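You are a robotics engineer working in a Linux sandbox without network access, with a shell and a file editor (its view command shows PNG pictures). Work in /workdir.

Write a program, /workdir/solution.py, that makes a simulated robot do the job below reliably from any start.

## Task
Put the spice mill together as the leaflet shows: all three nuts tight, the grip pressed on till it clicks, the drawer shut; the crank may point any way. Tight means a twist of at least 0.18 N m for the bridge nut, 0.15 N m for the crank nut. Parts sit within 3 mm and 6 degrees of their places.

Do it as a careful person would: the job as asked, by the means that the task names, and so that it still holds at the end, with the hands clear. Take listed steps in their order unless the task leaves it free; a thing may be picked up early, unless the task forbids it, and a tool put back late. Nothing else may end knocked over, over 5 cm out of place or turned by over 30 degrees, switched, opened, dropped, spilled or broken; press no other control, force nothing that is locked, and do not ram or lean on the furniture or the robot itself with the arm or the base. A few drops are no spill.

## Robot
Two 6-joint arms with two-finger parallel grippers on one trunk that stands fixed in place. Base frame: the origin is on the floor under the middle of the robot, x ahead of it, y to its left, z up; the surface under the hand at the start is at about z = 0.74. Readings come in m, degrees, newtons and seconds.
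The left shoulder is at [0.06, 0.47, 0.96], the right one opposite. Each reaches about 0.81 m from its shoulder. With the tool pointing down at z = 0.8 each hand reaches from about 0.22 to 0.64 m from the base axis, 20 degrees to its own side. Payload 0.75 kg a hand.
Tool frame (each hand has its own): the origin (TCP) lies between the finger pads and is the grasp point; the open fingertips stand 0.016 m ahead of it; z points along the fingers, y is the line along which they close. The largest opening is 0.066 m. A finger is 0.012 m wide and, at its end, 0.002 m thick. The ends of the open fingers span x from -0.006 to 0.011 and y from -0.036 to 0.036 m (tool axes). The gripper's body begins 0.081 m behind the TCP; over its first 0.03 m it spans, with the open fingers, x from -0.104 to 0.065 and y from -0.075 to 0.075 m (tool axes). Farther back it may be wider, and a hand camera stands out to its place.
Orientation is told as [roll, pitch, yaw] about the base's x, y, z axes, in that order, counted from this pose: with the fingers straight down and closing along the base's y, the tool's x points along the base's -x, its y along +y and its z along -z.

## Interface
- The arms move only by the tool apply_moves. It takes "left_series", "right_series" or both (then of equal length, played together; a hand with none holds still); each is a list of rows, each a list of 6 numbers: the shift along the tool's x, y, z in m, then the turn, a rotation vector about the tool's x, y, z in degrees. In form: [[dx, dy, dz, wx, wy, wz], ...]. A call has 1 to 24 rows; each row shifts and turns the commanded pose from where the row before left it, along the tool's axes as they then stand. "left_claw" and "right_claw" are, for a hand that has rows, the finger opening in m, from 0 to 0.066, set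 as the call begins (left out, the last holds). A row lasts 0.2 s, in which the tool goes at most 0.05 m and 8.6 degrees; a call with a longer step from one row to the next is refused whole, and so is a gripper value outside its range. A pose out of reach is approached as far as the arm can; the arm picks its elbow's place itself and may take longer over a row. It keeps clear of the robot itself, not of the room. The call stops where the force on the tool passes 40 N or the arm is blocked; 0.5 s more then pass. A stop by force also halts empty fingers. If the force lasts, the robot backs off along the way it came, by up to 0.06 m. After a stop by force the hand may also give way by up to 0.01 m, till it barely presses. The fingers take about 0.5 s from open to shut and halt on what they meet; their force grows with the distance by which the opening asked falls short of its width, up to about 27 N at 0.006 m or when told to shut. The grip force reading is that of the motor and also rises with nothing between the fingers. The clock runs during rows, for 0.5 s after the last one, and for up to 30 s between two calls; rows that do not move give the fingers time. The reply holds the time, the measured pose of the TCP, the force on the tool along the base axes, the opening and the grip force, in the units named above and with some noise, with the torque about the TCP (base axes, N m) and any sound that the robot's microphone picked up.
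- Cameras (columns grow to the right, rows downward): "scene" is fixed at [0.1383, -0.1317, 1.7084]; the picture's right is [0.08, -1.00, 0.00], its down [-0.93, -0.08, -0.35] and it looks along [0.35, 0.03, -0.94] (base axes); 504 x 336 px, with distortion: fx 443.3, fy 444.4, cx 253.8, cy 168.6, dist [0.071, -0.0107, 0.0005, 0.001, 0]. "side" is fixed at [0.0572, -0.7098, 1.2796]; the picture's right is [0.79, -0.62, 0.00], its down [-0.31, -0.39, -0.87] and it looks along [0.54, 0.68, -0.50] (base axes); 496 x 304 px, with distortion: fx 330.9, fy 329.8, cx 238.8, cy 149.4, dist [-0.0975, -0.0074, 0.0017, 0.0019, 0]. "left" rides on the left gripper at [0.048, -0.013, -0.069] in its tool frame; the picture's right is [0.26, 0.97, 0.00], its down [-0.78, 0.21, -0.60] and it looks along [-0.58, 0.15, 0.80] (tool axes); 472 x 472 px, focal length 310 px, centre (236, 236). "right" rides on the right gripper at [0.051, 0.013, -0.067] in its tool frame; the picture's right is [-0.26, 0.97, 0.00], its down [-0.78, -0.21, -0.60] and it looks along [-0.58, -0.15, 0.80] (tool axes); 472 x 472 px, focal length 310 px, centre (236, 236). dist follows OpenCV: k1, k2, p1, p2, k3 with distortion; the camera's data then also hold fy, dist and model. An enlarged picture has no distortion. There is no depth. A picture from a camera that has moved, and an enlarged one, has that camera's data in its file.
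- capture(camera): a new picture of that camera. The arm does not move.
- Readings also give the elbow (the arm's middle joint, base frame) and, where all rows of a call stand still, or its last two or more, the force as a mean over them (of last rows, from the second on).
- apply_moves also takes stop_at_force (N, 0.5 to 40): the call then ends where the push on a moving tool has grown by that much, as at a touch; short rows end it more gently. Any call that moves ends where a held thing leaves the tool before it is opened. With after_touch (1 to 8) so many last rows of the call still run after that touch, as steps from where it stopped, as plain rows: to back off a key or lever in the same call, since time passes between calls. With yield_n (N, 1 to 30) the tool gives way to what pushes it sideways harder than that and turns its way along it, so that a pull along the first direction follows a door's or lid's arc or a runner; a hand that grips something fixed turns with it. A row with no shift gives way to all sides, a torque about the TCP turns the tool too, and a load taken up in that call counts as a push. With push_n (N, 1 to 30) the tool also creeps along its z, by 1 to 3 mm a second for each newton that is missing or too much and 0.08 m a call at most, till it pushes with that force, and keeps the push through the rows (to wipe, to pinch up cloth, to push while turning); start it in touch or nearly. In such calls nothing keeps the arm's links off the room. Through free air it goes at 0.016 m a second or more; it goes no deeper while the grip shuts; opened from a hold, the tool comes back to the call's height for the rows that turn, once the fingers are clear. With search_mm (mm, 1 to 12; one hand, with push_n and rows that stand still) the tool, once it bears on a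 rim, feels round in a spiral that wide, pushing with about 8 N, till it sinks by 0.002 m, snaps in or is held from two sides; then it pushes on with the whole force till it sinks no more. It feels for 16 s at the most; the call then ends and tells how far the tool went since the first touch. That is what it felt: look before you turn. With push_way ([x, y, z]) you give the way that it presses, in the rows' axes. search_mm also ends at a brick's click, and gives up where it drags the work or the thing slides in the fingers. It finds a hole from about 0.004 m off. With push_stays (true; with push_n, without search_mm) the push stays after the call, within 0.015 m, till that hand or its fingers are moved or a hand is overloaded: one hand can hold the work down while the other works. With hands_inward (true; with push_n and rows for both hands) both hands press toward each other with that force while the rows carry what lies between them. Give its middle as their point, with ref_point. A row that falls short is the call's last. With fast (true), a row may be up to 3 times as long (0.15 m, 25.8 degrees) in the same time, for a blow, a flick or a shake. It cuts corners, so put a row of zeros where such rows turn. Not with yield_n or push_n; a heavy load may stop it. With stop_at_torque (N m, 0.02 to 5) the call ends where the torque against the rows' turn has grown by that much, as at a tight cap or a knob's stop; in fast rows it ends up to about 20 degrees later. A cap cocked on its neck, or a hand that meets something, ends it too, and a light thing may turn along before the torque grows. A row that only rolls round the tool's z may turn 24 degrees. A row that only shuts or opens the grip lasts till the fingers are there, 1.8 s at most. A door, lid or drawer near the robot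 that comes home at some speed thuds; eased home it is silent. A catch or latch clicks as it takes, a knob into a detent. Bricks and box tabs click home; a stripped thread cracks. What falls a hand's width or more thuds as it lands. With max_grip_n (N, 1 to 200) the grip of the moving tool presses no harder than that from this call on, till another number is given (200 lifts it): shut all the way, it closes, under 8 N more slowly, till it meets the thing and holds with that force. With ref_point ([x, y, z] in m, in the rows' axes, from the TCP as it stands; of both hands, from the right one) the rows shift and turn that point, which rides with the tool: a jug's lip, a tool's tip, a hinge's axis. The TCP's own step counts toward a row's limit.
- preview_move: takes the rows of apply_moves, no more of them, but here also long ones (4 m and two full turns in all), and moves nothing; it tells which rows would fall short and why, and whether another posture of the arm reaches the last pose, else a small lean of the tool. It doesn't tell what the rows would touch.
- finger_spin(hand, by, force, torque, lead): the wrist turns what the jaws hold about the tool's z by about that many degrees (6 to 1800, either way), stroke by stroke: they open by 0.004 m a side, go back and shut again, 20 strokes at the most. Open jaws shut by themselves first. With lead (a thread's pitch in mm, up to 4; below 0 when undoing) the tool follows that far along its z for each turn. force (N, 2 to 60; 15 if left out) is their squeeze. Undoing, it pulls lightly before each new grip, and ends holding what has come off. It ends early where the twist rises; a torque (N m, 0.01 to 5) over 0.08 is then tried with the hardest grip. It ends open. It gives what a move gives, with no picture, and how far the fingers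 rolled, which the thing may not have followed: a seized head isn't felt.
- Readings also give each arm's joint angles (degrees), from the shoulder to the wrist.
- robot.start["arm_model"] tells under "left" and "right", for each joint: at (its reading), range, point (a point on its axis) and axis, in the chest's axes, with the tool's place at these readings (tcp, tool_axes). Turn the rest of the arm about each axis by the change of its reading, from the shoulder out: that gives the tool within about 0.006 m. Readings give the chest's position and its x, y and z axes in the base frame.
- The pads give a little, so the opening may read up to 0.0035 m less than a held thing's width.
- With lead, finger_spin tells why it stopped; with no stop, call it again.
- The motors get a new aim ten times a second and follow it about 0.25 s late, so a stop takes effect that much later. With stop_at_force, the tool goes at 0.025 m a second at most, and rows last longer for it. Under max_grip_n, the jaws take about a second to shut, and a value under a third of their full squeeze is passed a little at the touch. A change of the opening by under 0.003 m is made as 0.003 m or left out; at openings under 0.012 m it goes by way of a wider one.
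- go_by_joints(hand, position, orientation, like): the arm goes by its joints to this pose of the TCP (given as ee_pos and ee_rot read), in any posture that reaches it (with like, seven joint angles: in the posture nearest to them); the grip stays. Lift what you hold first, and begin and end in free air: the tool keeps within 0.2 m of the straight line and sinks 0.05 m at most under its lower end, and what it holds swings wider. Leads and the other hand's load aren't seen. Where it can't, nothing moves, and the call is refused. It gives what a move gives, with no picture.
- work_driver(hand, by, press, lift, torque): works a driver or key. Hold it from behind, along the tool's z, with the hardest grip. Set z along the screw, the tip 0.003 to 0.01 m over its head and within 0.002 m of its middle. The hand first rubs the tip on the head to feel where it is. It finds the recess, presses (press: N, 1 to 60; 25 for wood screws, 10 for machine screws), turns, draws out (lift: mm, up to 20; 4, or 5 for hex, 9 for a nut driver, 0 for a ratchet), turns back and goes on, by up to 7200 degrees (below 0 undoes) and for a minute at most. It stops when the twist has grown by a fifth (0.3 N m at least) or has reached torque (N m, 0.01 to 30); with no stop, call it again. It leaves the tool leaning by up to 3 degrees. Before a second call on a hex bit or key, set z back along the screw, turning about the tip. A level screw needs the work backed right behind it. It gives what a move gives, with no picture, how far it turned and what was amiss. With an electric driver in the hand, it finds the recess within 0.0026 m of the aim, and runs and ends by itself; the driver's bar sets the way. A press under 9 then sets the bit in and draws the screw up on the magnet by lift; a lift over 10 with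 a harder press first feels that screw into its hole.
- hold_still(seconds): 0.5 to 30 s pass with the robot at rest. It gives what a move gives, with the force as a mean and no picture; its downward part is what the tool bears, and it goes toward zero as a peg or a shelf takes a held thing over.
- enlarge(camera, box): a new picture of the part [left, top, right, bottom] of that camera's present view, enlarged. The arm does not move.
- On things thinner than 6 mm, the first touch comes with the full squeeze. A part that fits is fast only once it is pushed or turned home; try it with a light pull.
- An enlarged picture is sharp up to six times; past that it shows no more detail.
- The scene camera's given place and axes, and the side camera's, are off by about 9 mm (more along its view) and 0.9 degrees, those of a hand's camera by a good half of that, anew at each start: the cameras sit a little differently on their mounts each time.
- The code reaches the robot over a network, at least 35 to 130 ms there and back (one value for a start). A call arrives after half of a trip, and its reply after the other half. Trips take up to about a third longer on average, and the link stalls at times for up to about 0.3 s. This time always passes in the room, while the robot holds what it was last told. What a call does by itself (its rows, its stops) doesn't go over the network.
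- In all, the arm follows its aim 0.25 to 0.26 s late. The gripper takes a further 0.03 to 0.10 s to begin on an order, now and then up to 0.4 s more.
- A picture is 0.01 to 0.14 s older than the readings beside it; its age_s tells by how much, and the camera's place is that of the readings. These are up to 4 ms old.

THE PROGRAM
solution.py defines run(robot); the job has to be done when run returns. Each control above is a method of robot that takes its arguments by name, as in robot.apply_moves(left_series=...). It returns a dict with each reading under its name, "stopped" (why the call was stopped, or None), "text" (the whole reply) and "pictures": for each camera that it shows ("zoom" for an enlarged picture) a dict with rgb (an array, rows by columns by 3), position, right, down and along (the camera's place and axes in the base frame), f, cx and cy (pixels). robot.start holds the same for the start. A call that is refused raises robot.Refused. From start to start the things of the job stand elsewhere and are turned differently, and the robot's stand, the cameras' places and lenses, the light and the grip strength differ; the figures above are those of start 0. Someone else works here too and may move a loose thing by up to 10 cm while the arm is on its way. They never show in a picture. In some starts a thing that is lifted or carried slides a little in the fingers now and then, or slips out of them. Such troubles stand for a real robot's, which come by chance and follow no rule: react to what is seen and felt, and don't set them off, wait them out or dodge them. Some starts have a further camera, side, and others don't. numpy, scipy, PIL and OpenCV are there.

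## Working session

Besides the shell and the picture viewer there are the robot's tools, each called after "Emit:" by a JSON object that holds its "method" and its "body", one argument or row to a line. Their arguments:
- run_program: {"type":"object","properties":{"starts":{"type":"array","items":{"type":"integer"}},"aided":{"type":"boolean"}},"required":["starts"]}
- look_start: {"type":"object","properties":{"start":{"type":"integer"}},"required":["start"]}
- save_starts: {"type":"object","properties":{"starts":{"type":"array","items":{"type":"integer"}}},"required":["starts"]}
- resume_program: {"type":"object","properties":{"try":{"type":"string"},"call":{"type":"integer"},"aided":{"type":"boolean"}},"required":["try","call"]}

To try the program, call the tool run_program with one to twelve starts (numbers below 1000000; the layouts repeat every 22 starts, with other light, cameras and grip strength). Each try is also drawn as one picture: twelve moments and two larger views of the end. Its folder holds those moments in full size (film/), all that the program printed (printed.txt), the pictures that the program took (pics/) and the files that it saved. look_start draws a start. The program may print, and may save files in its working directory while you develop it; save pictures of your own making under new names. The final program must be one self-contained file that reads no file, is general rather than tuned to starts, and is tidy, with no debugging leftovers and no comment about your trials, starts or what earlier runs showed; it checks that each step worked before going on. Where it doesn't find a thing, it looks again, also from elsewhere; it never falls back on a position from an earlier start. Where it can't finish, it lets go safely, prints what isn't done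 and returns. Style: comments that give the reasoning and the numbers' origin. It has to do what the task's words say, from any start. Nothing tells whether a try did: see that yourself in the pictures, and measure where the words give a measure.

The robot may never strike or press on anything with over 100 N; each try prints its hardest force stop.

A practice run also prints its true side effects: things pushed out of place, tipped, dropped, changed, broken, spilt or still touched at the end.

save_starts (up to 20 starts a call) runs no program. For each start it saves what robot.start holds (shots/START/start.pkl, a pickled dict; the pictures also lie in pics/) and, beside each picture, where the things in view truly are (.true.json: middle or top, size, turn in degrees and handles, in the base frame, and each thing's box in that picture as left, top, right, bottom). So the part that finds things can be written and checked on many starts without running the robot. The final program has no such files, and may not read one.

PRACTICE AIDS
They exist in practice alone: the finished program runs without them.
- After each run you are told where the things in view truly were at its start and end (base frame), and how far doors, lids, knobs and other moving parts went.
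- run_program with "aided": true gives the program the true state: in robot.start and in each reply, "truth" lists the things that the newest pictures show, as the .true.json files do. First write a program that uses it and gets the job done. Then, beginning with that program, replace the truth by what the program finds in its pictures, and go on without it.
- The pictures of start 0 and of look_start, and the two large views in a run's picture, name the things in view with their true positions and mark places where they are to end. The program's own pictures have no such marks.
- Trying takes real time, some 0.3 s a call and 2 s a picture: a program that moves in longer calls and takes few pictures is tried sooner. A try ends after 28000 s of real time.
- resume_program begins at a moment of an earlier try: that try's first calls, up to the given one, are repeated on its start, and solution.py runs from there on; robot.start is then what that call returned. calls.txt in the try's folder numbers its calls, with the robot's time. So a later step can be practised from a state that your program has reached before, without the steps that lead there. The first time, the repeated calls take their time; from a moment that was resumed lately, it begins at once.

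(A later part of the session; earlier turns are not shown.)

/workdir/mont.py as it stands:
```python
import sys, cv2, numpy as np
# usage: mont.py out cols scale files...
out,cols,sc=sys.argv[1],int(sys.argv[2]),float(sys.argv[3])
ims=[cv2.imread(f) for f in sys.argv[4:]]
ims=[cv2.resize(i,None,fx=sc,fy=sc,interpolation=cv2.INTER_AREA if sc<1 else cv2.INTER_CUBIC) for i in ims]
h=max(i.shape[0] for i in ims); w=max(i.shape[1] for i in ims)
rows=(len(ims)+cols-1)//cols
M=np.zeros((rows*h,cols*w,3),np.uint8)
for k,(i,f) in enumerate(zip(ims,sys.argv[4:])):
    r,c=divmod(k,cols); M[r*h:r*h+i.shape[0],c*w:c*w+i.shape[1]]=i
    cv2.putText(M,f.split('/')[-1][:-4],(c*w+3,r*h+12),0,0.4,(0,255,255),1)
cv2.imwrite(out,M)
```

Emit:
{"method": "run_program", "body": {
  "starts": [28,22,23,32],
  "aided": true
}}

```text
start 28: the program ran to its end; ended at 1642 s after 1105 calls; force stops 0; side effects: none; picture: runs/042_start28/film.png
truly, at the start (base frame, m): spice drawer middle [0.348, 0.296, 0.756], turned -101.0 degrees; burr spindle middle [0.524, 0.118, 0.805], turned -76.0 degrees; ring burr middle [0.604, 0.204, 0.753], turned 17.0 degrees; copper hopper middle [0.337, 0.424, 0.757], turned -40.0 degrees; mill bridge middle [0.231, -0.139, 0.747], turned 108.0 degrees; mill crank middle [0.34, -0.276, 0.752], turned 85.0 degrees; bridge nut middle [0.411, 0.136, 0.748], turned -18.0 degrees; bridge nut middle [0.494, -0.058, 0.748], turned 139.0 degrees; crank nut middle [0.475, -0.121, 0.749], turned 23.0 degrees; crank grip middle [0.211, -0.004, 0.752], turned -165.0 degrees; spindle block middle [0.524, 0.118, 0.749], turned -76.0 degrees; leaflet middle [0.701, -0.076, 0.873], turned -96.0 degrees
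truly, at the end (base frame, m): spice drawer middle [0.421, 0.03, 0.764], turned -90.0 degrees; burr spindle middle [0.437, 0.03, 0.845], turned 103.0 degrees; ring burr middle [0.437, 0.03, 0.811], turned -25.0 degrees; copper hopper middle [0.437, 0.03, 0.831], turned -79.0 degrees; mill bridge middle [0.437, 0.029, 0.855], turned 90.0 degrees; mill crank middle [0.405, 0.019, 0.896], turned -161.0 degrees; bridge nut middle [0.437, 0.078, 0.87], turned 32.0 degrees; bridge nut middle [0.437, -0.018, 0.87], turned 108.0 degrees; crank nut middle [0.437, 0.03, 0.905], turned -122.0 degrees; crank grip middle [0.199, -0.042, 0.752], turned -120.0 degrees; steel infuser middle [0.347, 0.56, 0.763], turned -90.0 degrees; cacao vial middle [0.427, -0.67, 0.784], turned -69.0 degrees; drip dish middle [0.237, 0.59, 0.748], turned -90.0 degrees; water tank middle [0.477, 0.64, 0.791], turned -90.0 degrees; drip nozzle middle [0.471, 0.56, 0.768], turned -90.0 degrees; small oak shelf middle [0.339, 0.71, 0.747], turned -90.0 degrees
ee 1011 crank 0.70 n75 d [ 1.12  0.47  1.03  0.11 -1.32 -1.02]
  CRANK 0.7 [   1.12    0.47  145.03    1.88   -0.17 -161.01]
Trying to press the grip on: no hand can get at the grip.
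   see 1014 crank 0.69 n75 d [ 1.1   0.45  1.01  0.11 -1.3  -1.04]
  CRANK 0.69 [   1.1     0.45  145.01    1.84   -0.17 -161.03]
survey grip 0.51 [-250.2   -61.35    7.74   26.53   71.85  -34.45]
inspect grip 0.83 [-249.81  -62.52    7.74   26.19   71.94  -34.  ]
Trying to press the grip on: no hand can get at the grip.
   see 1028 crank 0.69 n75 d [ 1.15  0.5   1.08  0.12 -1.41 -1.  ]
  CRANK 0.69 [   1.15    0.5   145.08    2.01   -0.19 -160.99]
survey grip 0.5 [-237.15  -73.67    0.      0.      0.     -0.1 ]
inspect grip 0.86 [-250.06  -62.68    7.74   26.17   71.94  -33.99]
Trying to press the grip on: no hand can get at the grip.
   see 1041 crank 0.71 n75 d [ 1.06  0.45  0.98  0.1  -1.3  -1.01]
  CRANK 0.71 [   1.06    0.45  144.98    1.85   -0.18 -161.  ]
survey grip 0.51 [-250.18  -61.29    7.74   26.69   71.81  -34.66]
inspect grip 0.85 [-250.1   -62.62    7.74   26.17   71.94  -33.98]
Trying to press the grip on: no hand can get at the grip.
   see 1054 crank 0.70 n75 d [ 1.14  0.5   1.12  0.13 -1.46 -1.  ]
  CRANK 0.7 [   1.14    0.5   145.12    2.08   -0.18 -160.99]
survey grip 0.49 [-250.23  -61.41    7.74   26.35   71.9   -34.21]
inspect grip 0.81 [-249.89  -62.37    7.74   26.15   71.95  -33.96]
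Trying to press the grip on: no hand can get at the grip.
   see 1067 crank 0.71 n75 d [ 1.09  0.46  0.99  0.12 -1.28 -1.  ]
  CRANK 0.71 [   1.09    0.46  144.99    1.83   -0.15 -160.99]
survey grip 0.51 [-250.09  -61.27    7.74   26.68   71.81  -34.65]
inspect grip 0.84 [-249.7   -62.38    7.74   26.16   71.94  -33.97]
Trying to press the grip on: no hand can get at the grip.
   see 1080 crank 0.70 n75 d [ 1.16  0.5   1.16  0.12 -1.53 -1.01]
  CRANK 0.7 [   1.16    0.5   145.16    2.17   -0.21 -160.99]
survey grip 0.49 [-250.22  -61.36    7.74   26.51   71.86  -34.42]
inspect grip 0.87 [-250.13  -62.61    7.74   26.17   71.94  -33.98]
Trying to press the grip on: no hand can get at the grip.
   see 1093 crank 0.70 n75 d [ 1.13  0.5   1.12  0.12 -1.46 -1.  ]
  CRANK 0.7 [   1.13    0.5   145.12    2.08   -0.19 -160.98]
survey grip 0.53 [-250.21  -61.35    7.74   26.55   71.85  -34.48]
inspect grip 0.79 [-249.78  -62.61    7.74   26.14   71.95  -33.95]
Trying to press the grip on: no hand can get at the grip.
GAVE UP press the grip on
END t 1641.7 calls 1105 wall 2059

start 22: the program ran to its end; ended at 1519 s after 968 calls; force stops 0; side effects: none; picture: runs/042_start22/film.png
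truly, at the start (base frame, m): spice drawer middle [0.489, 0.187, 0.756], turned 121.0 degrees; burr spindle middle [0.508, 0.016, 0.805], turned -104.0 degrees; ring burr middle [0.604, -0.128, 0.753], turned 87.0 degrees; copper hopper middle [0.29, -0.075, 0.757], turned 169.0 degrees; mill bridge middle [0.481, -0.279, 0.747], turned 179.0 degrees; mill crank middle [0.335, -0.318, 0.752], turned 172.0 degrees; bridge nut middle [0.603, -0.278, 0.748], turned -23.0 degrees; bridge nut middle [0.423, -0.005, 0.748], turned -66.0 degrees; crank nut middle [0.319, -0.226, 0.749], turned -112.0 degrees; crank grip middle [0.47, -0.332, 0.752], turned 180.0 degrees; spindle block middle [0.508, 0.016, 0.749], turned -104.0 degrees; steel infuser middle [0.397, 0.41, 0.763], turned -90.0 degrees
truly, at the end (base frame, m): spice drawer middle [0.471, -0.12, 0.764], turned -90.0 degrees; burr spindle middle [0.487, -0.12, 0.845], turned 88.0 degrees; ring burr middle [0.487, -0.12, 0.811], turned 73.0 degrees; copper hopper middle [0.488, -0.119, 0.831], turned 174.0 degrees; mill bridge middle [0.487, -0.12, 0.855], turned -90.0 degrees; mill crank middle [0.457, -0.105, 0.896], turned 152.0 degrees; bridge nut middle [0.487, -0.072, 0.87], turned 145.0 degrees; bridge nut middle [0.487, -0.168, 0.87], turned -16.0 degrees; crank nut middle [0.487, -0.12, 0.905], turned 172.0 degrees; crank grip middle [0.426, -0.088, 0.911], turned -75.0 degrees; tank lid middle [0.272, 0.62, 0.753], turned -90.0 degrees; small oak shelf middle [0.389, 0.56, 0.747], turned -90.0 degrees; drip dish middle [0.287, 0.44, 0.748], turned -90.0 degrees; steel infuser middle [0.397, 0.41, 0.763], turned -90.0 degrees; water tank middle [0.527, 0.49, 0.791], turned -90.0 degrees; amber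 brewing glass middle [0.527, 0.57, 0.781], turned -90.0 degrees
[-0.62 -0.25  0.45 -0.03 -0.06 -9.33]
  HEIGHT cap 17 -0.59 0.83 [-0.63 -0.25  0.45] True 19 633.6866300028685
CHECKPOINT 11 call 910 t 1437.5 wall 1800
==== STEP 12 press the grip on call 910 t 1437.5
   see 913 crank 0.66 n79 d [ 0.26 -1.    0.47 -0.1  -0.26 -1.98]
  CRANK 0.66 [  0.26  -1.   144.47  -0.37   0.05 150.02]
PLAN grip right 0.3 0.3 [-5.79  0.   29.39] 40 [-60.64  34.98 153.7    0.     0.    70.02]
   see 916 grip 1.00 n164 d [-0.19 -0.76  0.56  0.24  0.07  2.23]
   see 918 grip 0.99 n221 d [-0.01  0.03  0.31  0.27  0.21 -0.08]
before [-0.4   0.61 -1.58 -0.01  0.16  0.17]
width 25.3 [ 0.5  -0.56 -1.58  0.15  0.05  0.05]
   see 931 grip 0.99 n219 d [ 0.42 -0.34  0.27  0.35  0.4   0.03]
   see 931 grip 0.99 n219 d [ 0.42 -0.34  0.27  0.35  0.38  0.04]
    sink [ 0.31  0.06 11.78  0.67 -0.74  0.08] 6.9 [1.4 0.3 0.3]
    sink [ 0.9  -0.02 10.77  0.64 -0.81 -0.19] 8.9 [0.5 0.7 1.4]
    sink [ 1.08 -1.39  6.5   0.11 -0.43 -0.6 ] 0 [0.3 0.5 0. ]
    sink [-0.01 -0.25  0.61  0.11  0.07  0.13] 0 [-0.1  0.2  1.3]
   see 939 mill 0.71 n35 d [ 0.35  0.22 -0.09 -0.08  0.04 -0.13]
   see 939 crank 0.82 n173 d [ 0.3   0.31 -0.32  0.09 -0.09  0.23]
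   see 940 grip 0.96 n219 d [-0.04 -0.03  0.01 -0.07  0.11  0.39]
   see 940 grip 0.96 n219 d [-0.04 -0.03  0.01 -0.07  0.11  0.39]
    sink [0.3  0.15 3.73 0.07 0.25 0.31] 0 [0.  0.9 1.8]
    sink [ 0.94 -1.33 -0.95  0.04  0.11 -0.31] 0 [-0.3 -0.6  0.9]
    sink [ 1.17  1.68 15.76  0.35 -0.36 -0.02] 2.6 [-0.3 -0.9  0.4]
    sink [ 0.55  0.66 10.41 -0.31  0.24 -0.1 ] 0 [-1.6 -0.9  0.1]
    sink [ 0.44  1.07  9.62 -0.3   0.24  0.11] 2.2 [ 0.  -0.3  0.7]
    sink [ 1.12  1.75  8.53 -0.14  0.04  0.19] 0 [0.2 0.4 0.8]
    sink [ 1.07  1.93  4.87 -0.11  0.04  0.1 ] 0 [0.7 0.1 0.3]
    sink [ 1.12  2.24  2.6   0.11 -0.02  0.02] 0 [0.4 0.4 2.4]
    sink [ 1.5   3.01  1.82  0.3  -0.15  0.17] 2.2 [-0.2 -0.6  4.4]
    sink [ 1.78  3.44  1.61  0.4  -0.18  0.07] 5.0 [-1.1 -1.3  6.5]
  LEFT grip 15.5 1.6 [ 1.78  3.44  1.61  0.4  -0.18  0.07]
    press [-0.89 -1.72 -6.   -0.2   0.09 -0.03] [-0.7 -0.9 12.8] 
    press [-1.02 -2.14 -6.   -0.39  0.18  0.04] [ 0.3  0.3 15.7] 
   ! 959 {'heard': 'snap'}
    press [-1.12 -2.34 -6.   -0.52  0.33  0.04] [-1.   1.5 17.7] snap
   see 964 mill 0.90 n39 d [ 0.61 -0.04 -0.34 -0.05  0.21 -0.2 ]
   see 964 grip 0.58 n50 d [ 0.44 -0.98  0.28 -0.68 -1.06 -0.  ]
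  SEATED grip 0.58 50 [ 0.44 -0.98  0.28 -0.68 -1.06 -0.  ]
CHECKPOINT 12 call 965 t 1511.5 wall 1893
END t 1518.5 calls 968 wall 1897

start 23: the program ran to its end; ended at 1855 s after 1209 calls; force stops 4, the hardest at 46 N; side effects: none; picture: runs/042_start23/film.png
truly, at the start (base frame, m): spice drawer middle [0.336, 0.236, 0.756], turned -79.0 degrees; burr spindle middle [0.487, 0.167, 0.805], turned -69.0 degrees; ring burr middle [0.342, 0.135, 0.753], turned -93.0 degrees; copper hopper middle [0.629, 0.295, 0.757], turned -1.0 degrees; mill bridge middle [0.232, -0.13, 0.747], turned 91.0 degrees; mill crank middle [0.482, -0.087, 0.752], turned 174.0 degrees; bridge nut middle [0.418, -0.256, 0.748], turned 110.0 degrees; bridge nut middle [0.364, -0.071, 0.748], turned -103.0 degrees; crank nut middle [0.303, -0.078, 0.749], turned 134.0 degrees; crank grip middle [0.559, 0.013, 0.752], turned 128.0 degrees; spindle block middle [0.487, 0.167, 0.749], turned -69.0 degrees
truly, at the end (base frame, m): spice drawer middle [0.471, 0.03, 0.764], turned -90.0 degrees; burr spindle middle [0.487, 0.03, 0.846], turned -138.0 degrees; ring burr middle [0.487, 0.029, 0.811], turned -80.0 degrees; copper hopper middle [0.486, 0.029, 0.831], turned -47.0 degrees; mill bridge middle [0.487, 0.029, 0.855], turned 90.0 degrees; mill crank middle [0.455, 0.02, 0.896], turned -164.0 degrees; bridge nut middle [0.487, -0.018, 0.87], turned 18.0 degrees; bridge nut middle [0.487, 0.078, 0.87], turned -45.0 degrees; crank nut middle [0.487, 0.03, 0.905], turned 117.0 degrees; crank grip middle [0.559, 0.013, 0.752], turned 128.0 degrees; steel infuser middle [0.397, 0.56, 0.763], turned -90.0 degrees; drip dish middle [0.287, 0.59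, 0.748], turned -90.0 degrees; cacao vial middle [0.477, -0.67, 0.784], turned -69.0 degrees; water tank middle [0.527, 0.64, 0.791], turned -90.0 degrees; small oak shelf middle [0.389, 0.71, 0.747], turned -90.0 degrees; drip nozzle middle [0.521, 0.56, 0.768], turned -90.0 degrees
one
survey grip 1.0 [ 57.6  -15.83   7.74  -2.54  75.17   3.3 ]
inspect grip 0.99 [ 56.3  -16.44   7.74  -0.73  75.2    0.94]
Trying to press the grip on: no hand can get at the grip.
   see 1070 crank 0.69 n81 d [ 1.32 -0.09  0.95  0.16 -0.52  0.38]
  CRANK 0.69 [   1.32   -0.09  144.95    0.77    0.12 -163.62]
survey grip 0.15 [-287.03 -473.56    0.      0.      0.     -0.19]
survey grip 0.0 None
survey grip 0.0 None
survey grip 0.0 None
survey grip 0.0 None
survey grip 1.0 [ 57.64 -15.31   7.74  -1.69  75.19   2.2 ]
inspect grip 0.99 [ 56.25 -16.46   7.74  -0.78  75.2    1.01]
Trying to press the grip on: no hand can get at the grip.
   see 1098 crank 0.70 n80 d [ 1.36 -0.08  1.09  0.14 -0.8   0.41]
  CRANK 0.7 [   1.36   -0.08  145.09    1.17    0.04 -163.59]
survey grip 0.02 [-282.71 -475.41    0.      0.      0.     -0.01]
survey grip 0.0 None
survey grip 0.0 None
survey grip 0.0 None
survey grip 0.0 None
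survey grip 1.0 [ 57.51 -15.62   7.74  -2.19  75.18   2.85]
inspect grip 0.98 [ 56.54 -16.56   7.74  -0.75  75.2    0.98]
Trying to press the grip on: no hand can get at the grip.
   see 1126 crank 0.70 n81 d [ 1.33 -0.08  0.98  0.16 -0.54  0.38]
  CRANK 0.7 [   1.33   -0.08  144.98    0.81    0.12 -163.61]
survey grip 0.01 [ 248.17 -472.47    0.      0.      0.     -0.03]
survey grip 0.0 None
survey grip 0.0 None
survey grip 0.0 None
survey grip 0.0 None
survey grip 0.99 [ 57.81 -15.62   7.74  -2.2   75.18   2.85]
inspect grip 1.0 [ 56.11 -16.3    7.74  -0.78  75.2    1.01]
Trying to press the grip on: no hand can get at the grip.
   see 1154 crank 0.71 n81 d [ 1.39 -0.06  1.17  0.15 -0.89  0.43]
  CRANK 0.71 [   1.39   -0.06  145.17    1.3     0.03 -163.57]
survey grip 0.06 [-283.56 -468.71    0.      0.      0.     -0.05]
survey grip 0.0 None
survey grip 0.0 None
survey grip 0.0 None
survey grip 0.0 None
survey grip 1.0 [ 57.22 -15.79   7.74  -2.1   75.18   2.73]
inspect grip 0.99 [ 56.25 -16.26   7.74  -0.77  75.2    1.  ]
Trying to press the grip on: no hand can get at the grip.
   see 1182 crank 0.73 n81 d [ 1.38 -0.04  1.27  0.12 -1.12  0.47]
  CRANK 0.73 [   1.38   -0.04  145.27    1.62   -0.06 -163.52]
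survey grip 0.0 None
survey grip 0.0 None
survey grip 0.0 None
survey grip 0.0 None
survey grip 0.0 None
survey grip 1.0 [ 57.58 -15.58   7.74  -2.    75.18   2.6 ]
inspect grip 1.0 [ 55.95 -16.02   7.74  -0.87  75.2    1.13]
Trying to press the grip on: no hand can get at the grip.
GAVE UP press the grip on
END t 1855.4 calls 1209 wall 2225

start 32: the program ran to its end; ended at 617 s after 491 calls; force stops 0; side effects: none; picture: runs/042_start32/film.png
truly, at the start (base frame, m): spice drawer middle [0.431, 0.15, 0.756], turned -125.0 degrees; burr spindle middle [0.638, 0.092, 0.805], turned -93.0 degrees; ring burr middle [0.434, -0.039, 0.753], turned 84.0 degrees; copper hopper middle [0.475, 0.329, 0.757], turned 111.0 degrees; mill bridge middle [0.662, -0.231, 0.747], turned -94.0 degrees; mill crank middle [0.452, -0.285, 0.752], turned 149.0 degrees; bridge nut middle [0.347, -0.055, 0.748], turned 14.0 degrees; bridge nut middle [0.542, -0.204, 0.748], turned 7.0 degrees; crank nut middle [0.492, -0.13, 0.749], turned -53.0 degrees; crank grip middle [0.337, -0.237, 0.752], turned 150.0 degrees; spindle block middle [0.638, 0.092, 0.749], turned -93.0 degrees
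truly, at the end (base frame, m): spice drawer middle [0.571, -0.021, 0.764], turned -90.0 degrees; burr spindle middle [0.587, -0.02, 0.845], turned -96.0 degrees; ring burr middle [0.587, -0.02, 0.811], turned 45.0 degrees; copper hopper middle [0.58, -0.016, 0.837], turned -23.0 degrees; mill bridge middle [0.662, -0.231, 0.747], turned -94.0 degrees; mill crank middle [0.452, -0.285, 0.752], turned 149.0 degrees; bridge nut middle [0.347, -0.055, 0.748], turned 14.0 degrees; bridge nut middle [0.542, -0.204, 0.748], turned 7.0 degrees; crank nut middle [0.492, -0.13, 0.749], turned -53.0 degrees; crank grip middle [0.337, -0.237, 0.752], turned 150.0 degrees; drip dish middle [0.387, 0.54, 0.748], turned -90.0 degrees; steel infuser middle [0.497, 0.51, 0.763], turned -90.0 degrees; tank lid middle [0.372, 0.72, 0.753], turned -90.0 degrees; small oak shelf middle [0.489, 0.66, 0.747], turned -90.0 degrees
.2 -0.1]
    sink [ 0.49  0.82  5.15  0.04 -0.03  0.14] 0 [ 0.  -0.7  0.3]
    sink [ 0.81  0.6   0.76 -0.15 -0.09  0.19] 0 [ 1.5 -0.3 -1.5]
   see 387 mill 0.62 n199 d [ 0.09  0.03 -0.33 -0.23 -0.45  0.36]
   see 388 hopper 0.75 n421 d [-0.06  0.08 -0.17  0.06  0.18  0.18]
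   see 388 hopper 0.75 n420 d [-0.06  0.08 -0.17  0.07  0.17  0.16]
    sink [-0.93  0.45 -1.13  0.27  0.19  0.32] 0 [-0.1 -1.  -0.5]
    sink [ 1.57 -0.96 10.29 -0.45 -0.25  0.28] 3.3 [-1.1  0.9 -0.8]
    sink [ 1.84 -0.9   8.89 -0.51 -0.42  0.24] 0 [-2.6  2.5  2. ]
    sink [ 1.37 -0.57  8.71 -0.15 -0.26  0.04] 2.8 [-2.9  2.6  2.4]
    sink [ 1.38 -0.76  8.71 -0.13 -0.33  0.01] 5.8 [-0.7  0.5  4. ]
    sink [ 1.28 -1.    8.46 -0.08 -0.17 -0.24] 8.6 [-3.9  4.2  6.4]
    wiggle [-0.09 -2.2   7.53  0.3  -0.47 -0.61] 7.6 [-0.8 -0.2  5.9]
    wiggle [-1.53  2.18 -1.31  0.69  0.47 -0.31] -1.2 [ 1.8 -1.9  1.3]
  LEFT hopper 10 -1.3 [-1.53  2.18 -1.31  0.69  0.47 -0.31]
   see 403 mill 0.75 n310 d [ 0.5   0.17  0.16 -0.17  0.11 -0.21]
   see 403 hopper 0.29 n182 d [ -0.88   0.8  -10.64   0.44   2.01  -0.  ]
  SEATED hopper 0.29 182 [ -0.86   0.83 -10.64   0.43   2.01   0.  ]
CHECKPOINT 5 call 404 t 534.9 wall 669
==== STEP 6 put the bridge on call 404 t 534.9
Trying to put the bridge on: no hand can get at the bridge.
survey bridge 0.81 [-410.86  108.16   12.     69.28   69.28   69.28]
inspect bridge 0.0 None
Trying to put the bridge on: the bridge is not where it seemed to be.
survey bridge 0.83 [-410.9   163.9    12.     69.27   69.3    69.3 ]
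inspect bridge 0.0 None
Trying to put the bridge on: the bridge is not where it seemed to be.
survey bridge 0.6 [-406.87   80.22    0.      0.      0.     90.03]
inspect bridge 0.0 None
Trying to put the bridge on: the bridge is not where it seemed to be.
survey bridge 0.57 [-406.86  130.84    0.      0.      0.     90.  ]
inspect bridge 0.0 None
Trying to put the bridge on: the bridge is not where it seemed to be.
survey bridge 0.54 [-406.88  191.86    0.      0.      0.     90.  ]
inspect bridge 0.0 None
Trying to put the bridge on: the bridge is not where it seemed to be.
survey bridge 0.54 [-406.88  179.66    0.      0.      0.     90.  ]
inspect bridge 0.0 None
Trying to put the bridge on: the bridge is not where it seemed to be.
survey bridge 0.53 [-406.94  417.      0.      0.      0.     89.96]
inspect bridge 0.0 None
Trying to put the bridge on: the bridge is not where it seemed to be.
GAVE UP put the bridge on
END t 617.1 calls 491 wall 747
```

```bash
cd /workdir; for s in 28 23 32; do echo "--- $s"; grep -E "====|Trying|GAVE|PLAN|CARRY|SHOVE|inspect|SEATED|LEFT|SHUT|  !|^eye" runs/042_start$s/printed.txt | grep -v "^inspect grip\|Trying to press the grip on: no hand" | cut -c1-175 | awk '!/STEP (7|8|9)/' | head -64; done
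```

```text
--- 28
==== STEP 0 find the mill and its parts call 0 t 0
eye 0.9438861608505249 [ 39.86  -7.13 -71.96]
eye 0.9658933281898499 [ 50.52   9.42 -69.16]
inspect bridge 0.24 [-236.46 -307.73    0.      0.      0.     90.01]
Trying to make out the bridge: the bridge is not where it seemed to be.
==== STEP 1 put the drawer in call 101 t 103.9
PLAN drawer left 0.5 1.1 [-19.56   0.    26.86] 10 [-52.   0.   9.   0.   3.   0.]
==== STEP 2 shut the drawer call 156 t 164.2
  SHUT 0.12013384620815515 0.75 [ 1.78  0.19  0.41  0.03 -0.14 -0.02]
==== STEP 3 stand the spindle in the body call 183 t 202.8
SHOVE grip left 1.1 [-216.46    1.7    19.26  160.98   27.23  -58.59] [ -0. -54.   0.] [-237.85  -66.33    7.74   17.46   73.76  -22.67]
PLAN spindle left 0.0 0.3 [-4.5   0.   87.79] 30 [  0.    0.   59.5   0.    0.  -50. ]
  LEFT spindle 11 -1.1 [-1.39  1.23 -1.12 -0.26 -0.44  0.03]
  SEATED spindle 0.74 78 [ 0.02 -0.14  0.83 -0.14 -0.26  0.  ]
==== STEP 4 put the ring burr on call 259 t 329.1
PLAN ring left 0.0 0.7 [-3.08  0.   29.46] 20 [  0.   0.  67.   0.   0. -70.]
  LEFT ring 16 -0.4 [ 1.24 -0.21 -0.41  0.06  0.11 -0.02]
  SEATED ring 0.91 107 [ 0.02  0.46  0.25 -0.3  -0.42 -0.  ]
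==== STEP 5 put the hopper on call 308 t 384.2
PLAN hopper left 0.6 0.8 [ -0.   -34.02  38.7 ] 14 [   0.     0.    75.5   -0.    -0.  -100. ]
Trying to put the hopper on: the hopper is not where it was.
inspect hopper 0.3 [-74.97 318.6    0.     0.     0.     2.73]
Trying to put the hopper on: the hopper is not where it seemed to be.
inspect hopper 0.81 [-77.55 320.32  -0.     0.     0.    -0.11]
PLAN hopper left 0.6 0.8 [ -0.   -34.02  38.7 ] 14 [   0.     0.    75.5   -0.    -0.  -100. ]
  LEFT hopper 10 -0.5 [ 0.62  0.46 -0.53  0.21 -0.15 -0.24]
  SEATED hopper 0.87 185 [ 0.28 -0.15  0.02 -0.26  0.3  -0.  ]
==== STEP 6 put the bridge on call 395 t 470.4
inspect bridge 0.32 [-252.54  302.12   12.     69.33   69.2    69.2 ]
Trying to put the bridge on: no hand can get at the bridge.
inspect bridge 0.29 [-247.38 -417.69   12.     69.29   69.28   69.28]
Trying to put the bridge on: the bridge is not where it seemed to be.
inspect bridge 0.28 [-240.83 -410.16   12.     69.29   69.27   69.27]
Trying to put the bridge on: the bridge is not where it seemed to be.
inspect bridge 0.98 [-206.18 -169.78    0.      0.      0.    107.9 ]
SHOVE bridge right 1.2 [-206.62 -237.95   21.5  -162.65   47.03   36.06] [26.87 26.87  0.  ] [-201.71 -161.99    0.      0.      0.    130.27]
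inspect bridge 0.94 [-203.08 -154.09    0.      0.      0.    124.83]
PLAN bridge right 0.7 1.3 [-34.36   0.    18.36] 45 [  0.    0.  109.5   0.    0.   90. ]
  LEFT bridge 55.5 0.9 [-0.85  0.89  0.91  0.08 -0.4   0.55]
  LEFT bridge 36 4.5 [ 0.4   0.22  4.5   1.1   0.42 -0.33]
  LEFT bridge 36 0.9 [ 0.18  1.51  0.91  0.31 -0.6   0.35]
  LEFT bridge 22 0.2 [ 0.07 -0.45  0.25 -0.23  0.17  0.11]
  SEATED bridge 0.93 95 [ 0.49 -0.69  0.27 -0.2  -0.1  -0.08]
PLAN nut left 0.2 0.8 [-3.08  0.   19.46] 20 [  0.    48.   122.     0.     0.    -3.98]
  LEFT nut 8 5.0 [ 0.65 -0.26  4.98  0.1  -0.42 -0.13]
PLAN nut right 0.3 1.1 [-3.08  0.   19.46] 20 [  0.   -48.   122.     0.     0.   127.92]
  LEFT nut 8 5.0 [-0.77 -0.63  4.98 -0.22  0.38 -0.1 ]
   ! 761 {'stopped': 'stopped in row 21 (right hand): the torque grew by the amount asked; the commanded pose is now the measured one', 'stopped in row 21 (rig
   ! 767 {'stopped': 'stopped in row 6 (right hand): the torque grew by the amount asked; the commanded pose is now the measured one', 'stopped in row 6 (right
   ! 780 {'stopped': 'stopped in row 11 (left hand): the torque grew by the amount asked; the commanded pose is now the measured one', 'stopped in row 11 (left
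   ! 786 {'stopped': 'stopped in row 6 (left hand): the torque grew by the amount asked; the commanded pose is now the measured one', 'stopped in row 6 (left h
==== STEP 10 put the crank on call 792 t 1128.1
PLAN crank right 0.6 0.5 [ 4.5  -0.   18.29] 30 [   0.    0.  144.   -0.   -0. -150.]
  LEFT crank 19.5 -0.3 [ 0.18  0.69 -0.26  0.63 -0.47  0.11]
  SEATED crank 0.97 141 [-0.03  0.12  0.83 -0.99  0.26 -0.21]
==== STEP 11 tighten the crank nut call 839 t 1206.8
PLAN cap right 0.1 0.1 [-1.56  0.   19.86] 10 [-140.  -25.    0.    0.    0.   40.] left 0.2 1.0 [-3.08  0.   19.46] 20 [  0.     0.   156.     0.     0.    22.74]
CARRY cap right 0.1 0.1 [ -1.56   0.    19.86   0.   170.     0.  ] [-140.  -25.    0.    0.    0.   40.]
  LEFT cap 7.5 5.2 [ 0.57  0.05  5.2  -0.19 -0.05 -0.09]
   ! 989 {'stopped': 'stopped in row 16 (left hand): the torque grew by the amount asked; the commanded pose is now the measured one', 'stopped in row 16 (left
   ! 994 {'stopped': 'stopped in row 6 (left hand): the torque grew by the amount asked; the commanded pose is now the measured one', 'stopped in row 6 (left h
==== STEP 12 press the grip on call 1007 t 1524.8
GAVE UP press the grip on
--- 23
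==== STEP 0 find the mill and its parts call 0 t 0
eye 0.9262851476669312 [ 31.68  -6.95 -61.2 ]
eye 0.8634334206581116 [ 54.4   18.91 -73.94]
==== STEP 1 put the drawer in call 111 t 111.3
PLAN drawer left 0.5 0.3 [-21.08   0.    26.46] 20 [-52.   0.   9.   0.   3.   0.]
Trying to put the drawer in: the drawer is not where it was.
PLAN drawer left 1.2 0.3 [-21.08   0.    26.46] 20 [-52.   0.   9.   0.   3.   0.]
==== STEP 2 shut the drawer call 178 t 183.7
  SHUT 0.13183220009224783 0.75 [ 0.89 -0.16  0.57  0.29 -0.04  1.02]
==== STEP 3 stand the spindle in the body call 204 t 213.9
SHOVE bridge right 0.7 [-256.21 -238.53   19.26 -153.92   43.19   56.02] [27.   46.77  0.  ] [-253.89 -124.59    0.      0.      0.    111.35]
inspect bridge 0.88 [-250.78 -128.      0.      0.      0.    103.29]
SHOVE bridge right 0.6 [-253.41 -196.24   21.5  -164.65   42.18   36.5 ] [26.87 26.87  0.  ] [-245.83 -119.28    0.      0.      0.    126.34]
inspect bridge 0.86 [-248.35 -112.17   -0.      0.      0.    119.19]
PLAN spindle left 0.2 0.4 [-4.5   0.   87.79] 30 [  0.    0.   59.5   0.    0.  -40. ]
  LEFT spindle 11 0.1 [ 1.19 -1.23  0.09 -0.02  0.19  0.1 ]
  SEATED spindle 0.76 85 [ 0.   -0.02  0.63  0.19 -0.17  0.  ]
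==== STEP 4 put the ring burr on call 308 t 398.3
PLAN ring left 0.3 0.9 [-3.08  0.   29.46] 20 [  0.   0.  67.   0.   0. -70.]
  LEFT ring 16 0.8 [ 0.6   0.32  0.83 -0.11 -0.2   0.1 ]
  SEATED ring 0.79 119 [-0.21  0.31  0.76 -0.34 -0.38 -0.  ]
==== STEP 5 put the hopper on call 352 t 448.1
PLAN hopper left 0.7 1.0 [ -0.   -34.02  38.7 ] 14 [   0.     0.    75.5   -0.    -0.  -120. ]
  LEFT hopper 10 -0.7 [-1.21 -1.39 -0.67 -0.35 -0.03  0.08]
  SEATED hopper 0.86 215 [-0.91  0.72 -0.17  0.02 -0.05 -0.  ]
==== STEP 6 put the bridge on call 398 t 501.6
PLAN bridge right 1.6 1.3 [-21.09   0.    17.54] 52 [  0.    0.  109.5   0.    0.   90. ]
  LEFT bridge 55.5 -0.0 [ 0.29  0.16 -0.03  0.26 -0.06  0.14]
  LEFT bridge 36 0.4 [ 0.43 -0.17  0.39 -0.05  0.12  0.07]
  LEFT bridge 22 0.5 [ 0.49  1.42  0.48  0.1   0.43 -0.52]
  SEATED bridge 0.77 81 [-0.18 -0.46  0.65  0.4   0.01 -0.28]
PLAN nut left 0.1 1.3 [-4.5   0.   18.79] 30 [  0.    48.   122.     0.     0.     6.05]
  LEFT nut 8 5.4 [-0.44 -0.43  5.4  -0.05 -0.22 -0.37]
PLAN nut right 0.5 1.4 [-4.5   0.   18.79] 30 [  0.   -48.   122.     0.     0.   106.65]
  LEFT nut 8 4.7 [ 0.26  0.24  4.73  0.53 -0.2  -0.06]
   ! 654 {'stopped': 'stopped in row 11 (right hand): the held thing left the tool; the commanded pose is now the measured one', 'stopped in row 11 (right hand
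   ! 692 {'stopped': 'stopped in row 6 (right hand): the torque grew by the amount asked; the commanded pose is now the measured one', 'stopped in row 6 (right
   ! 698 {'stopped': 'stopped in row 7 (right hand): the torque grew by the amount asked; the commanded pose is now the measured one', 'stopped in row 7 (right
   ! 717 {'stopped': 'stopped in row 7 (left hand): the torque grew by the amount asked; the commanded pose is now the measured one', 'stopped in row 7 (left h
   ! 721 {'stopped': 'stopped in row 9 (left hand): the torque grew by the amount asked; the commanded pose is now the measured one', 'stopped in row 9 (left h
==== STEP 10 put the crank on call 727 t 1075.3
PLAN crank right 1.3 0.5 [30.5  -0.   18.29] 30 [   0.    0.  144.   -0.   -0. -150.]
   ! 732 {'stopped': 'stopped in row 4 (right hand): the force on the tool passed its limit at 46 N (the readings are from after the stop); the commanded pose 
   ! 744 {'stopped': 'stopped in row 7 (right hand): the force on the tool passed its limit at 40 N (the readings are from after the stop); the commanded pose 
   ! 747 {'stopped': 'stopped in row 13 (right hand): the force on the tool passed its limit at 41 N (the readings are from after the stop); the commanded pose
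   ! 750 {'stopped': 'stopped in row 11 (right hand): the force on the tool passed its limit at 40 N (the readings are from after the stop); the commanded pose
Trying to put the crank on: the hand did not get to the crank.
inspect crank 0.94 [  32.98 -119.36    0.      0.      0.    174.11]
PLAN crank right 1.2 1.1 [45.49  0.   17.33] 24 [-184.1    33.48    0.     -0.     -0.   -100.  ] right 0.3 0.8 [ 4.5  -0.   18.29] 30 [   0.    0.  144.   -0.   -0. -150.]
CARRY crank right 1.2 1.1 [  45.49    0.     17.33   -0.   -156.     -0.  ] [-184.1    33.48    0.     -0.     -0.   -100.  ]
  LEFT crank 19.5 0.8 [ 1.15 -0.73  0.83 -0.27  0.02 -0.08]
  SEATED crank 0.75 137 [ 0.24  0.34  0.08 -0.02  0.51  0.62]
==== STEP 11 tighten the crank nut call 842 t 1266.1
PLAN cap left 0.4 1.3 [-4.5   0.   18.79] 30 [  0.     0.   156.     0.     0.    14.72]
  LEFT cap 7.5 5.4 [ 0.27 -0.94  5.42  0.08 -0.62 -0.12]
   ! 992 {'stopped': 'stopped in row 17 (left hand): the torque grew by the amount asked; the commanded pose is now the measured one', 'stopped in row 17 (left
   ! 997 {'stopped': 'stopped in row 6 (left hand): the torque grew by the amount asked; the commanded pose is now the measured one', 'stopped in row 6 (left h
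==== STEP 12 press the grip on call 1008 t 1592.4
GAVE UP press the grip on
--- 32
==== STEP 0 find the mill and its parts call 0 t 0
   ! 22 {'left hand out of reach, approached as far as the arm can': 'row 4 (row 4: the arm is stretched; short by 0.004 m and 0.0 degrees)'}
eye 0.8766945004463196 [ 45.49 -19.06 -67.28]
eye 0.9132502675056458 [ 40.07  15.07 -60.39]
==== STEP 1 put the drawer in call 90 t 105.1
CARRY ring right 0.0 0.0 [ -3.08   0.    29.46   0.   160.     0.  ] [-240.   50.    0.    0.    0.   60.]
PLAN drawer left 0.3 0.4 [-21.08   0.    26.46] 20 [-154.45   25.      0.      0.      0.      0.  ] right 0.4 0.8 [-22.5    0.    25.79] 30 [-52.   0.   9.   0.   3.   0.]
CARRY drawer left 0.3 0.4 [-21.08   0.    26.46   0.   160.     0.  ] [-154.45   25.      0.      0.      0.      0.  ]
==== STEP 2 shut the drawer call 211 t 267.8
  SHUT -0.7045874213741143 0.96 [ 0.83 -0.91 -0.39  0.2   1.14  0.46]
==== STEP 3 stand the spindle in the body call 238 t 301.5
PLAN spindle left 0.3 2.0 [-6.36  0.   86.36] 45 [  0.    0.   59.5   0.    0.  -40. ]
  LEFT spindle 11 9.6 [ 2.28  0.21  9.6  -0.55 -0.41  0.53]
  LEFT spindle 11 -0.7 [ 0.78  0.89 -0.66 -0.04  0.    0.21]
  SEATED spindle 0.79 89 [ 0.72 -0.16  0.82 -0.38 -0.77 -0.  ]
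==== STEP 4 put the ring burr on call 306 t 392.1
PLAN ring right 0.6 1.3 [-6.36  0.   27.36] 45 [ 0.  0. 67.  0.  0. 70.]
  LEFT ring 16 -2.1 [-1.54 -1.41 -2.12 -0.4   0.33 -0.34]
  SEATED ring 0.73 95 [-0.31 -0.27  0.16  0.74 -0.47  0.  ]
==== STEP 5 put the hopper on call 356 t 460.4
PLAN hopper left 1.0 0.8 [ -7.07 -33.31  35.86] 47 [  0.    0.   75.5   0.    0.  -60. ]
  LEFT hopper 10 -1.3 [-1.53  2.18 -1.31  0.69  0.47 -0.31]
  SEATED hopper 0.29 182 [ -0.86   0.83 -10.64   0.43   2.01   0.  ]
==== STEP 6 put the bridge on call 404 t 534.9
Trying to put the bridge on: no hand can get at the bridge.
inspect bridge 0.0 None
Trying to put the bridge on: the bridge is not where it seemed to be.
inspect bridge 0.0 None
Trying to put the bridge on: the bridge is not where it seemed to be.
inspect bridge 0.0 None
Trying to put the bridge on: the bridge is not where it seemed to be.
inspect bridge 0.0 None
Trying to put the bridge on: the bridge is not where it seemed to be.
inspect bridge 0.0 None
Trying to put the bridge on: the bridge is not where it seemed to be.
inspect bridge 0.0 None
Trying to put the bridge on: the bridge is not where it seemed to be.
inspect bridge 0.0 None
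Trying to put the bridge on: the bridge is not where it seemed to be.
GAVE UP put the bridge on
```

```bash
cd /workdir; grep -nE "^survey|^inspect|shove|SHOVE" runs/042_start28/printed.txt | head -50 | cut -c1-150; echo; grep -nE "^survey|^inspect" runs/042_start23/printed.txt | head -24 | cut -c1-150; ls runs/042_start28/film runs/042_start28/pics | head -30
```

```text
3:survey drawer 0.8 [-78.62 264.94   0.     0.     0.   -10.71]
4:survey block 0.97 [87.05 88.25  0.    0.    0.   13.51]
5:survey hopper 0.87 [-99.27 395.     0.     0.     0.    -0.17]
6:survey bridge 0.33 [-252.73 -399.72    0.      0.      0.     90.01]
7:survey crank 0.96 [ -99.47 -340.06    0.      0.      0.     85.68]
8:survey ring 0.82 [166.33 174.06   0.     0.     0.     0.61]
9:survey nut 0.77 [-26.14 106.34  -0.     0.     0.    -0.34]
10:survey nut 0.83 [ 56.54 -87.71   0.     0.     0.     0.47]
11:survey cap 0.84 [  37.72 -151.14    0.      0.      0.     21.37]
12:survey grip 0.88 [-238.3   -23.33    7.74   26.49   71.86  -34.4 ]
29:inspect bridge 0.24 [-236.46 -307.73    0.      0.      0.     90.01]
31:survey bridge 0.27 [-252.76 -364.63    0.      0.      0.     89.97]
32:survey bridge 0.0 None
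33:survey bridge 0.0 None
34:survey bridge 0.0 None
35:survey bridge 0.31 [-265.5   235.19   -0.      0.      0.     89.98]
98:SHOVE grip left 1.1 [-216.46    1.7    19.26  160.98   27.23  -58.59] [ -0. -54.   0.] [-237.85  -66.33    7.74   17.46   73.76  -22.67]
106:    shove [ 0.17  2.66 -0.47  0.01 -0.14  0.24] [-1.6  2.4 -0.1]
107:    shove [-0.02 -0.84  1.27  0.18  0.21 -0.12] [-1.5  2.3  1.6]
108:    shove [-0.81  0.84  0.5   0.01  0.03 -0.13] [-1.3  2.6  0.7]
109:    shove [ 0.07 -0.37 -1.45 -0.04 -0.07  0.04] [-2.1  2.4  0.6]
110:    shove [ 1.24  0.61  0.29 -0.05 -0.05  0.13] [-1.8  2.   1.7]
111:    shove [ 0.41  0.08 -0.57 -0.06 -0.03  0.13] [-1.8  3.2  1.2]
112:    shove [ 0.47 -0.46  0.88 -0.08 -0.01  0.13] [-1.6  2.9  1.5]
113:    shove [-0.87 -1.2   0.02 -0.02  0.05  0.06] [-1.6  3.3  1.1]
114:    shove [-0.14  0.36 -0.54  0.29 -0.11 -0.24] [-2.4  2.1  0.2]
115:    shove [-0.96  0.23 -0.6   0.17 -0.03 -0.28] [-2.6  3.   1.3]
116:inspect grip 0.92 [-250.03  -62.76    7.74   26.05   71.97  -33.83]
179:survey hopper 0.86 [-78.19 320.78   0.     0.     0.     1.45]
180:inspect hopper 0.3 [-74.97 318.6    0.     0.     0.     2.73]
182:survey hopper 0.12 [-110.3   317.74   26.79   -0.77   78.4     0.94]
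183:survey hopper 0.0 None
184:survey hopper 0.0 None
185:survey hopper 0.0 None
186:survey hopper 0.8 [-78.04 320.25   0.     0.     0.     0.94]
187:inspect hopper 0.81 [-77.55 320.32  -0.     0.     0.    -0.11]
220:inspect bridge 0.32 [-252.54  302.12   12.     69.33   69.2    69.2 ]
222:survey bridge 0.31 [-257.08 -370.87   12.     69.29   69.28   69.28]
223:inspect bridge 0.29 [-247.38 -417.69   12.     69.29   69.28   69.28]
225:survey bridge 0.32 [-257.09 -444.4    12.     69.31   69.23   69.23]
226:inspect bridge 0.28 [-240.83 -410.16   12.     69.29   69.27   69.27]
228:survey bridge 0.3 [-257.11 -295.64   12.     69.28   69.28   69.28]
229:inspect bridge 0.98 [-206.18 -169.78    0.      0.      0.    107.9 ]
230:SHOVE bridge right 1.2 [-206.62 -237.95   21.5  -162.65   47.03   36.06] [26.87 26.87  0.  ] [-201.71 -161.99    0.      0.      0.    130.27]
238:    shove [-1.61 -1.39 -0.9   0.22 -0.33  0.44] [-1.1 -1.4  1.1]
239:    shove [-0.17  0.15  0.14 -0.33  0.43 -0.07] [-2.6 -1.3  2.6]
240:    shove [-1.11 -1.32  0.12 -0.17  0.19 -0.01] [-0.4 -1.5  0.9]
241:    shove [ 0.62  0.17 -0.84  0.28 -0.24  0.16] [-1.6 -1.9  1.9]
242:    shove [ 1.14 -0.04 -0.02 -0.13  0.09 -0.31] [-2.1 -1.7  2. ]
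243:    shove [ 0.2  -0.03 -0.11  0.25  0.07  0.2 ] [-1.7 -2.1  1.8]

3:survey drawer 0.83 [-140.71  209.09    0.      0.      0.     10.93]
4:survey block 0.84 [  0.22 137.58   0.     0.     0.    21.45]
5:survey hopper 0.87 [141.97 265.22   0.     0.     0.    -2.19]
6:survey bridge 0.88 [-255.18 -160.33    0.      0.      0.     91.2 ]
7:survey crank 0.8 [  28.75 -120.84    0.      0.      0.    174.54]
8:survey ring 0.87 [-145.78  105.55    0.      0.      0.     -0.32]
9:survey nut 0.78 [ -69.15 -286.43    0.      0.      0.      0.84]
10:survey nut 0.78 [-123.59 -101.53    0.      0.      0.     -0.57]
11:survey cap 0.85 [-183.86 -108.3     0.      0.      0.     14.9 ]
12:survey grip 0.0 None
29:survey grip 0.0 None
30:survey grip 0.0 None
31:survey grip 0.0 None
32:survey grip 0.0 None
33:survey grip 0.05 [132.65 279.15   7.74  53.04  61.31 -68.88]
34:survey grip 0.99 [ 57.38 -16.46   7.74  -1.91  75.18   2.48]
40:survey drawer 0.87 [-140.07  301.29    0.      0.      0.     10.99]
119:inspect bridge 0.88 [-250.78 -128.      0.      0.      0.    103.29]
135:inspect bridge 0.86 [-248.35 -112.17   -0.      0.      0.    119.19]
422:survey crank 0.81 [  31.2  -119.79    0.      0.      0.    174.3 ]
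423:inspect crank 0.94 [  32.98 -119.36    0.      0.      0.    174.11]
547:survey grip 0.03 [ 246.79 -471.44    0.      0.      0.     -0.02]
548:survey grip 0.0 None
549:survey grip 0.0 None
runs/042_start28/film:
00_0s.png
01_51s.png
02_100s.png
03_158s.png
04_250s.png
05_391s.png
06_552s.png
07_716s.png
08_882s.png
09_1091s.png
10_1354s.png
11_1642s.png

runs/042_start28/pics:
000_left.json
000_left.png
000_right.json
000_right.png
000_scene.json
000_scene.png
000_side.json
000_side.png
004_zoom.json
004_zoom.png
005_zoom.json
005_zoom.png
006_zoom.json
006_zoom.png
007_zoom.json
```

```bash
cd /workdir; python - <<'EOF'
import cv2,glob
a=cv2.imread('runs/042_start28/film/11_1642s.png'); print(a.shape)
print(sorted(glob.glob('runs/042_start28/pics/*zoom.png'))[:30])
EOF
ls runs/042_start28/pics | tail -5; ls runs/042_start28 | grep -E "^d0(0|1|2)" | head -40
```

```text
(400, 640, 3)
['runs/042_start28/pics/004_zoom.png', 'runs/042_start28/pics/005_zoom.png', 'runs/042_start28/pics/006_zoom.png', 'runs/042_start28/pics/007_zoom.png', 'runs/042_start28/pics/008_zoom.png', 'runs/042_start28/pics/009_zoom.png', 'runs/042_start28/pics/010_zoom.png', 'runs/042_start28/pics/011_zoom.png', 'runs/042_start28/pics/012_zoom.png', 'runs/042_start28/pics/013_zoom.png', 'runs/042_start28/pics/014_zoom.png', 'runs/042_start28/pics/015_zoom.png', 'runs/042_start28/pics/016_zoom.png', 'runs/042_start28/pics/017_zoom.png', 'runs/042_start28/pics/018_zoom.png', 'runs/042_start28/pics/019_zoom.png', 'runs/042_start28/pics/020_zoom.png', 'runs/042_start28/pics/021_zoom.png', 'runs/042_start28/pics/094_zoom.png', 'runs/042_start28/pics/097_zoom.png', 'runs/042_start28/pics/098_zoom.png', 'runs/042_start28/pics/099_zoom.png', 'runs/042_start28/pics/100_zoom.png', 'runs/042_start28/pics/101_zoom.png',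 'runs/042_start28/pics/102_zoom.png', 'runs/042_start28/pics/103_zoom.png', 'runs/042_start28/pics/104_zoom.png', 'runs/042_start28/pics/105_zoom.png', 'runs/042_start28/pics/1076_zoom.png', 'runs/042_start28/pics/1079_zoom.png']
976_left.png
977_zoom.json
977_zoom.png
995_left.json
995_left.png
d0011_mill.jpg
d0030_mill.jpg
d0033_mill.jpg
d0036_mill.jpg
d0039_mill.jpg
d0042_mill.jpg
d0045_mill.jpg
d0048_mill.jpg
d0059_mill.jpg
d0062_mill.jpg
d0066_mill.jpg
d0069_mill.jpg
d0072_mill.jpg
d0075_mill.jpg
d0078_mill.jpg
d0104_drawer.jpg
d0106_drawer.jpg
d0119_drawer.jpg
d0127_mill.jpg
d0128_drawer.jpg
d0162_mill.jpg
d0182_drawer.jpg
d0182_mill.jpg
d0190_grip.jpg
d0220_spindle.jpg
d0222_spindle.jpg
d0239_spindle.jpg
d0247_mill.jpg
d0248_spindle.jpg
d0258_mill.jpg
d0258_spindle.jpg
d0264_ring.jpg
d0266_ring.jpg
d0281_ring.jpg
d0298_mill.jpg
d0299_ring.jpg
```

View /workdir/runs/042_start28/film.png

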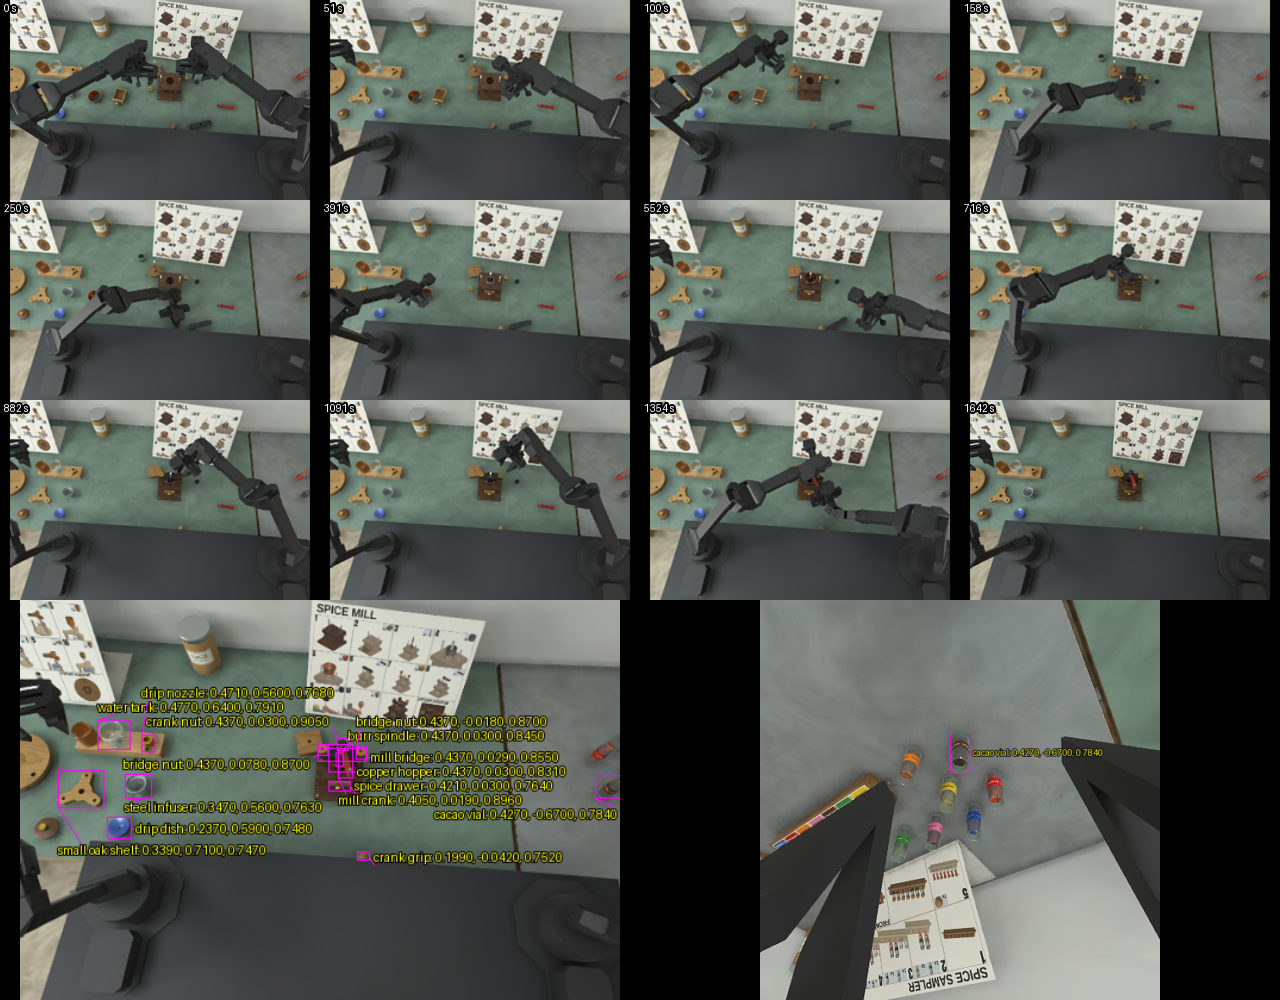

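```bash
cd /workdir; ls runs/042_start28/pics | grep -E "^(19|20|21|10[0-9][0-9])[0-9]?_.*png" | tr '\n' ' '; python mont.py /tmp/m.png 3 0.9 runs/042_start28/d0190_grip.jpg runs/042_start28/pics/1079_zoom.png runs/042_start28/pics/000_side.png runs/042_start32/d0403_hopper.jpg runs/042_start32/d0388_hopper.jpg; python -c "
import cv2; print(cv2.imread('/tmp/m.png').shape)"
```

```text
1009_left.png 1028_left.png 1043_left.png 1057_left.png 1064_left.png 1076_zoom.png 1079_zoom.png 1080_zoom.png 1081_zoom.png 1082_zoom.png 1083_zoom.png 1084_zoom.png 1085_zoom.png 1086_zoom.png 1087_zoom.png 1088_zoom.png 1090_zoom.png 1093_zoom.png 1094_zoom.png 1095_zoom.png 1096_zoom.png 1097_zoom.png 1098_zoom.png 1099_zoom.png 210_right.png (1700, 2550, 3)
```

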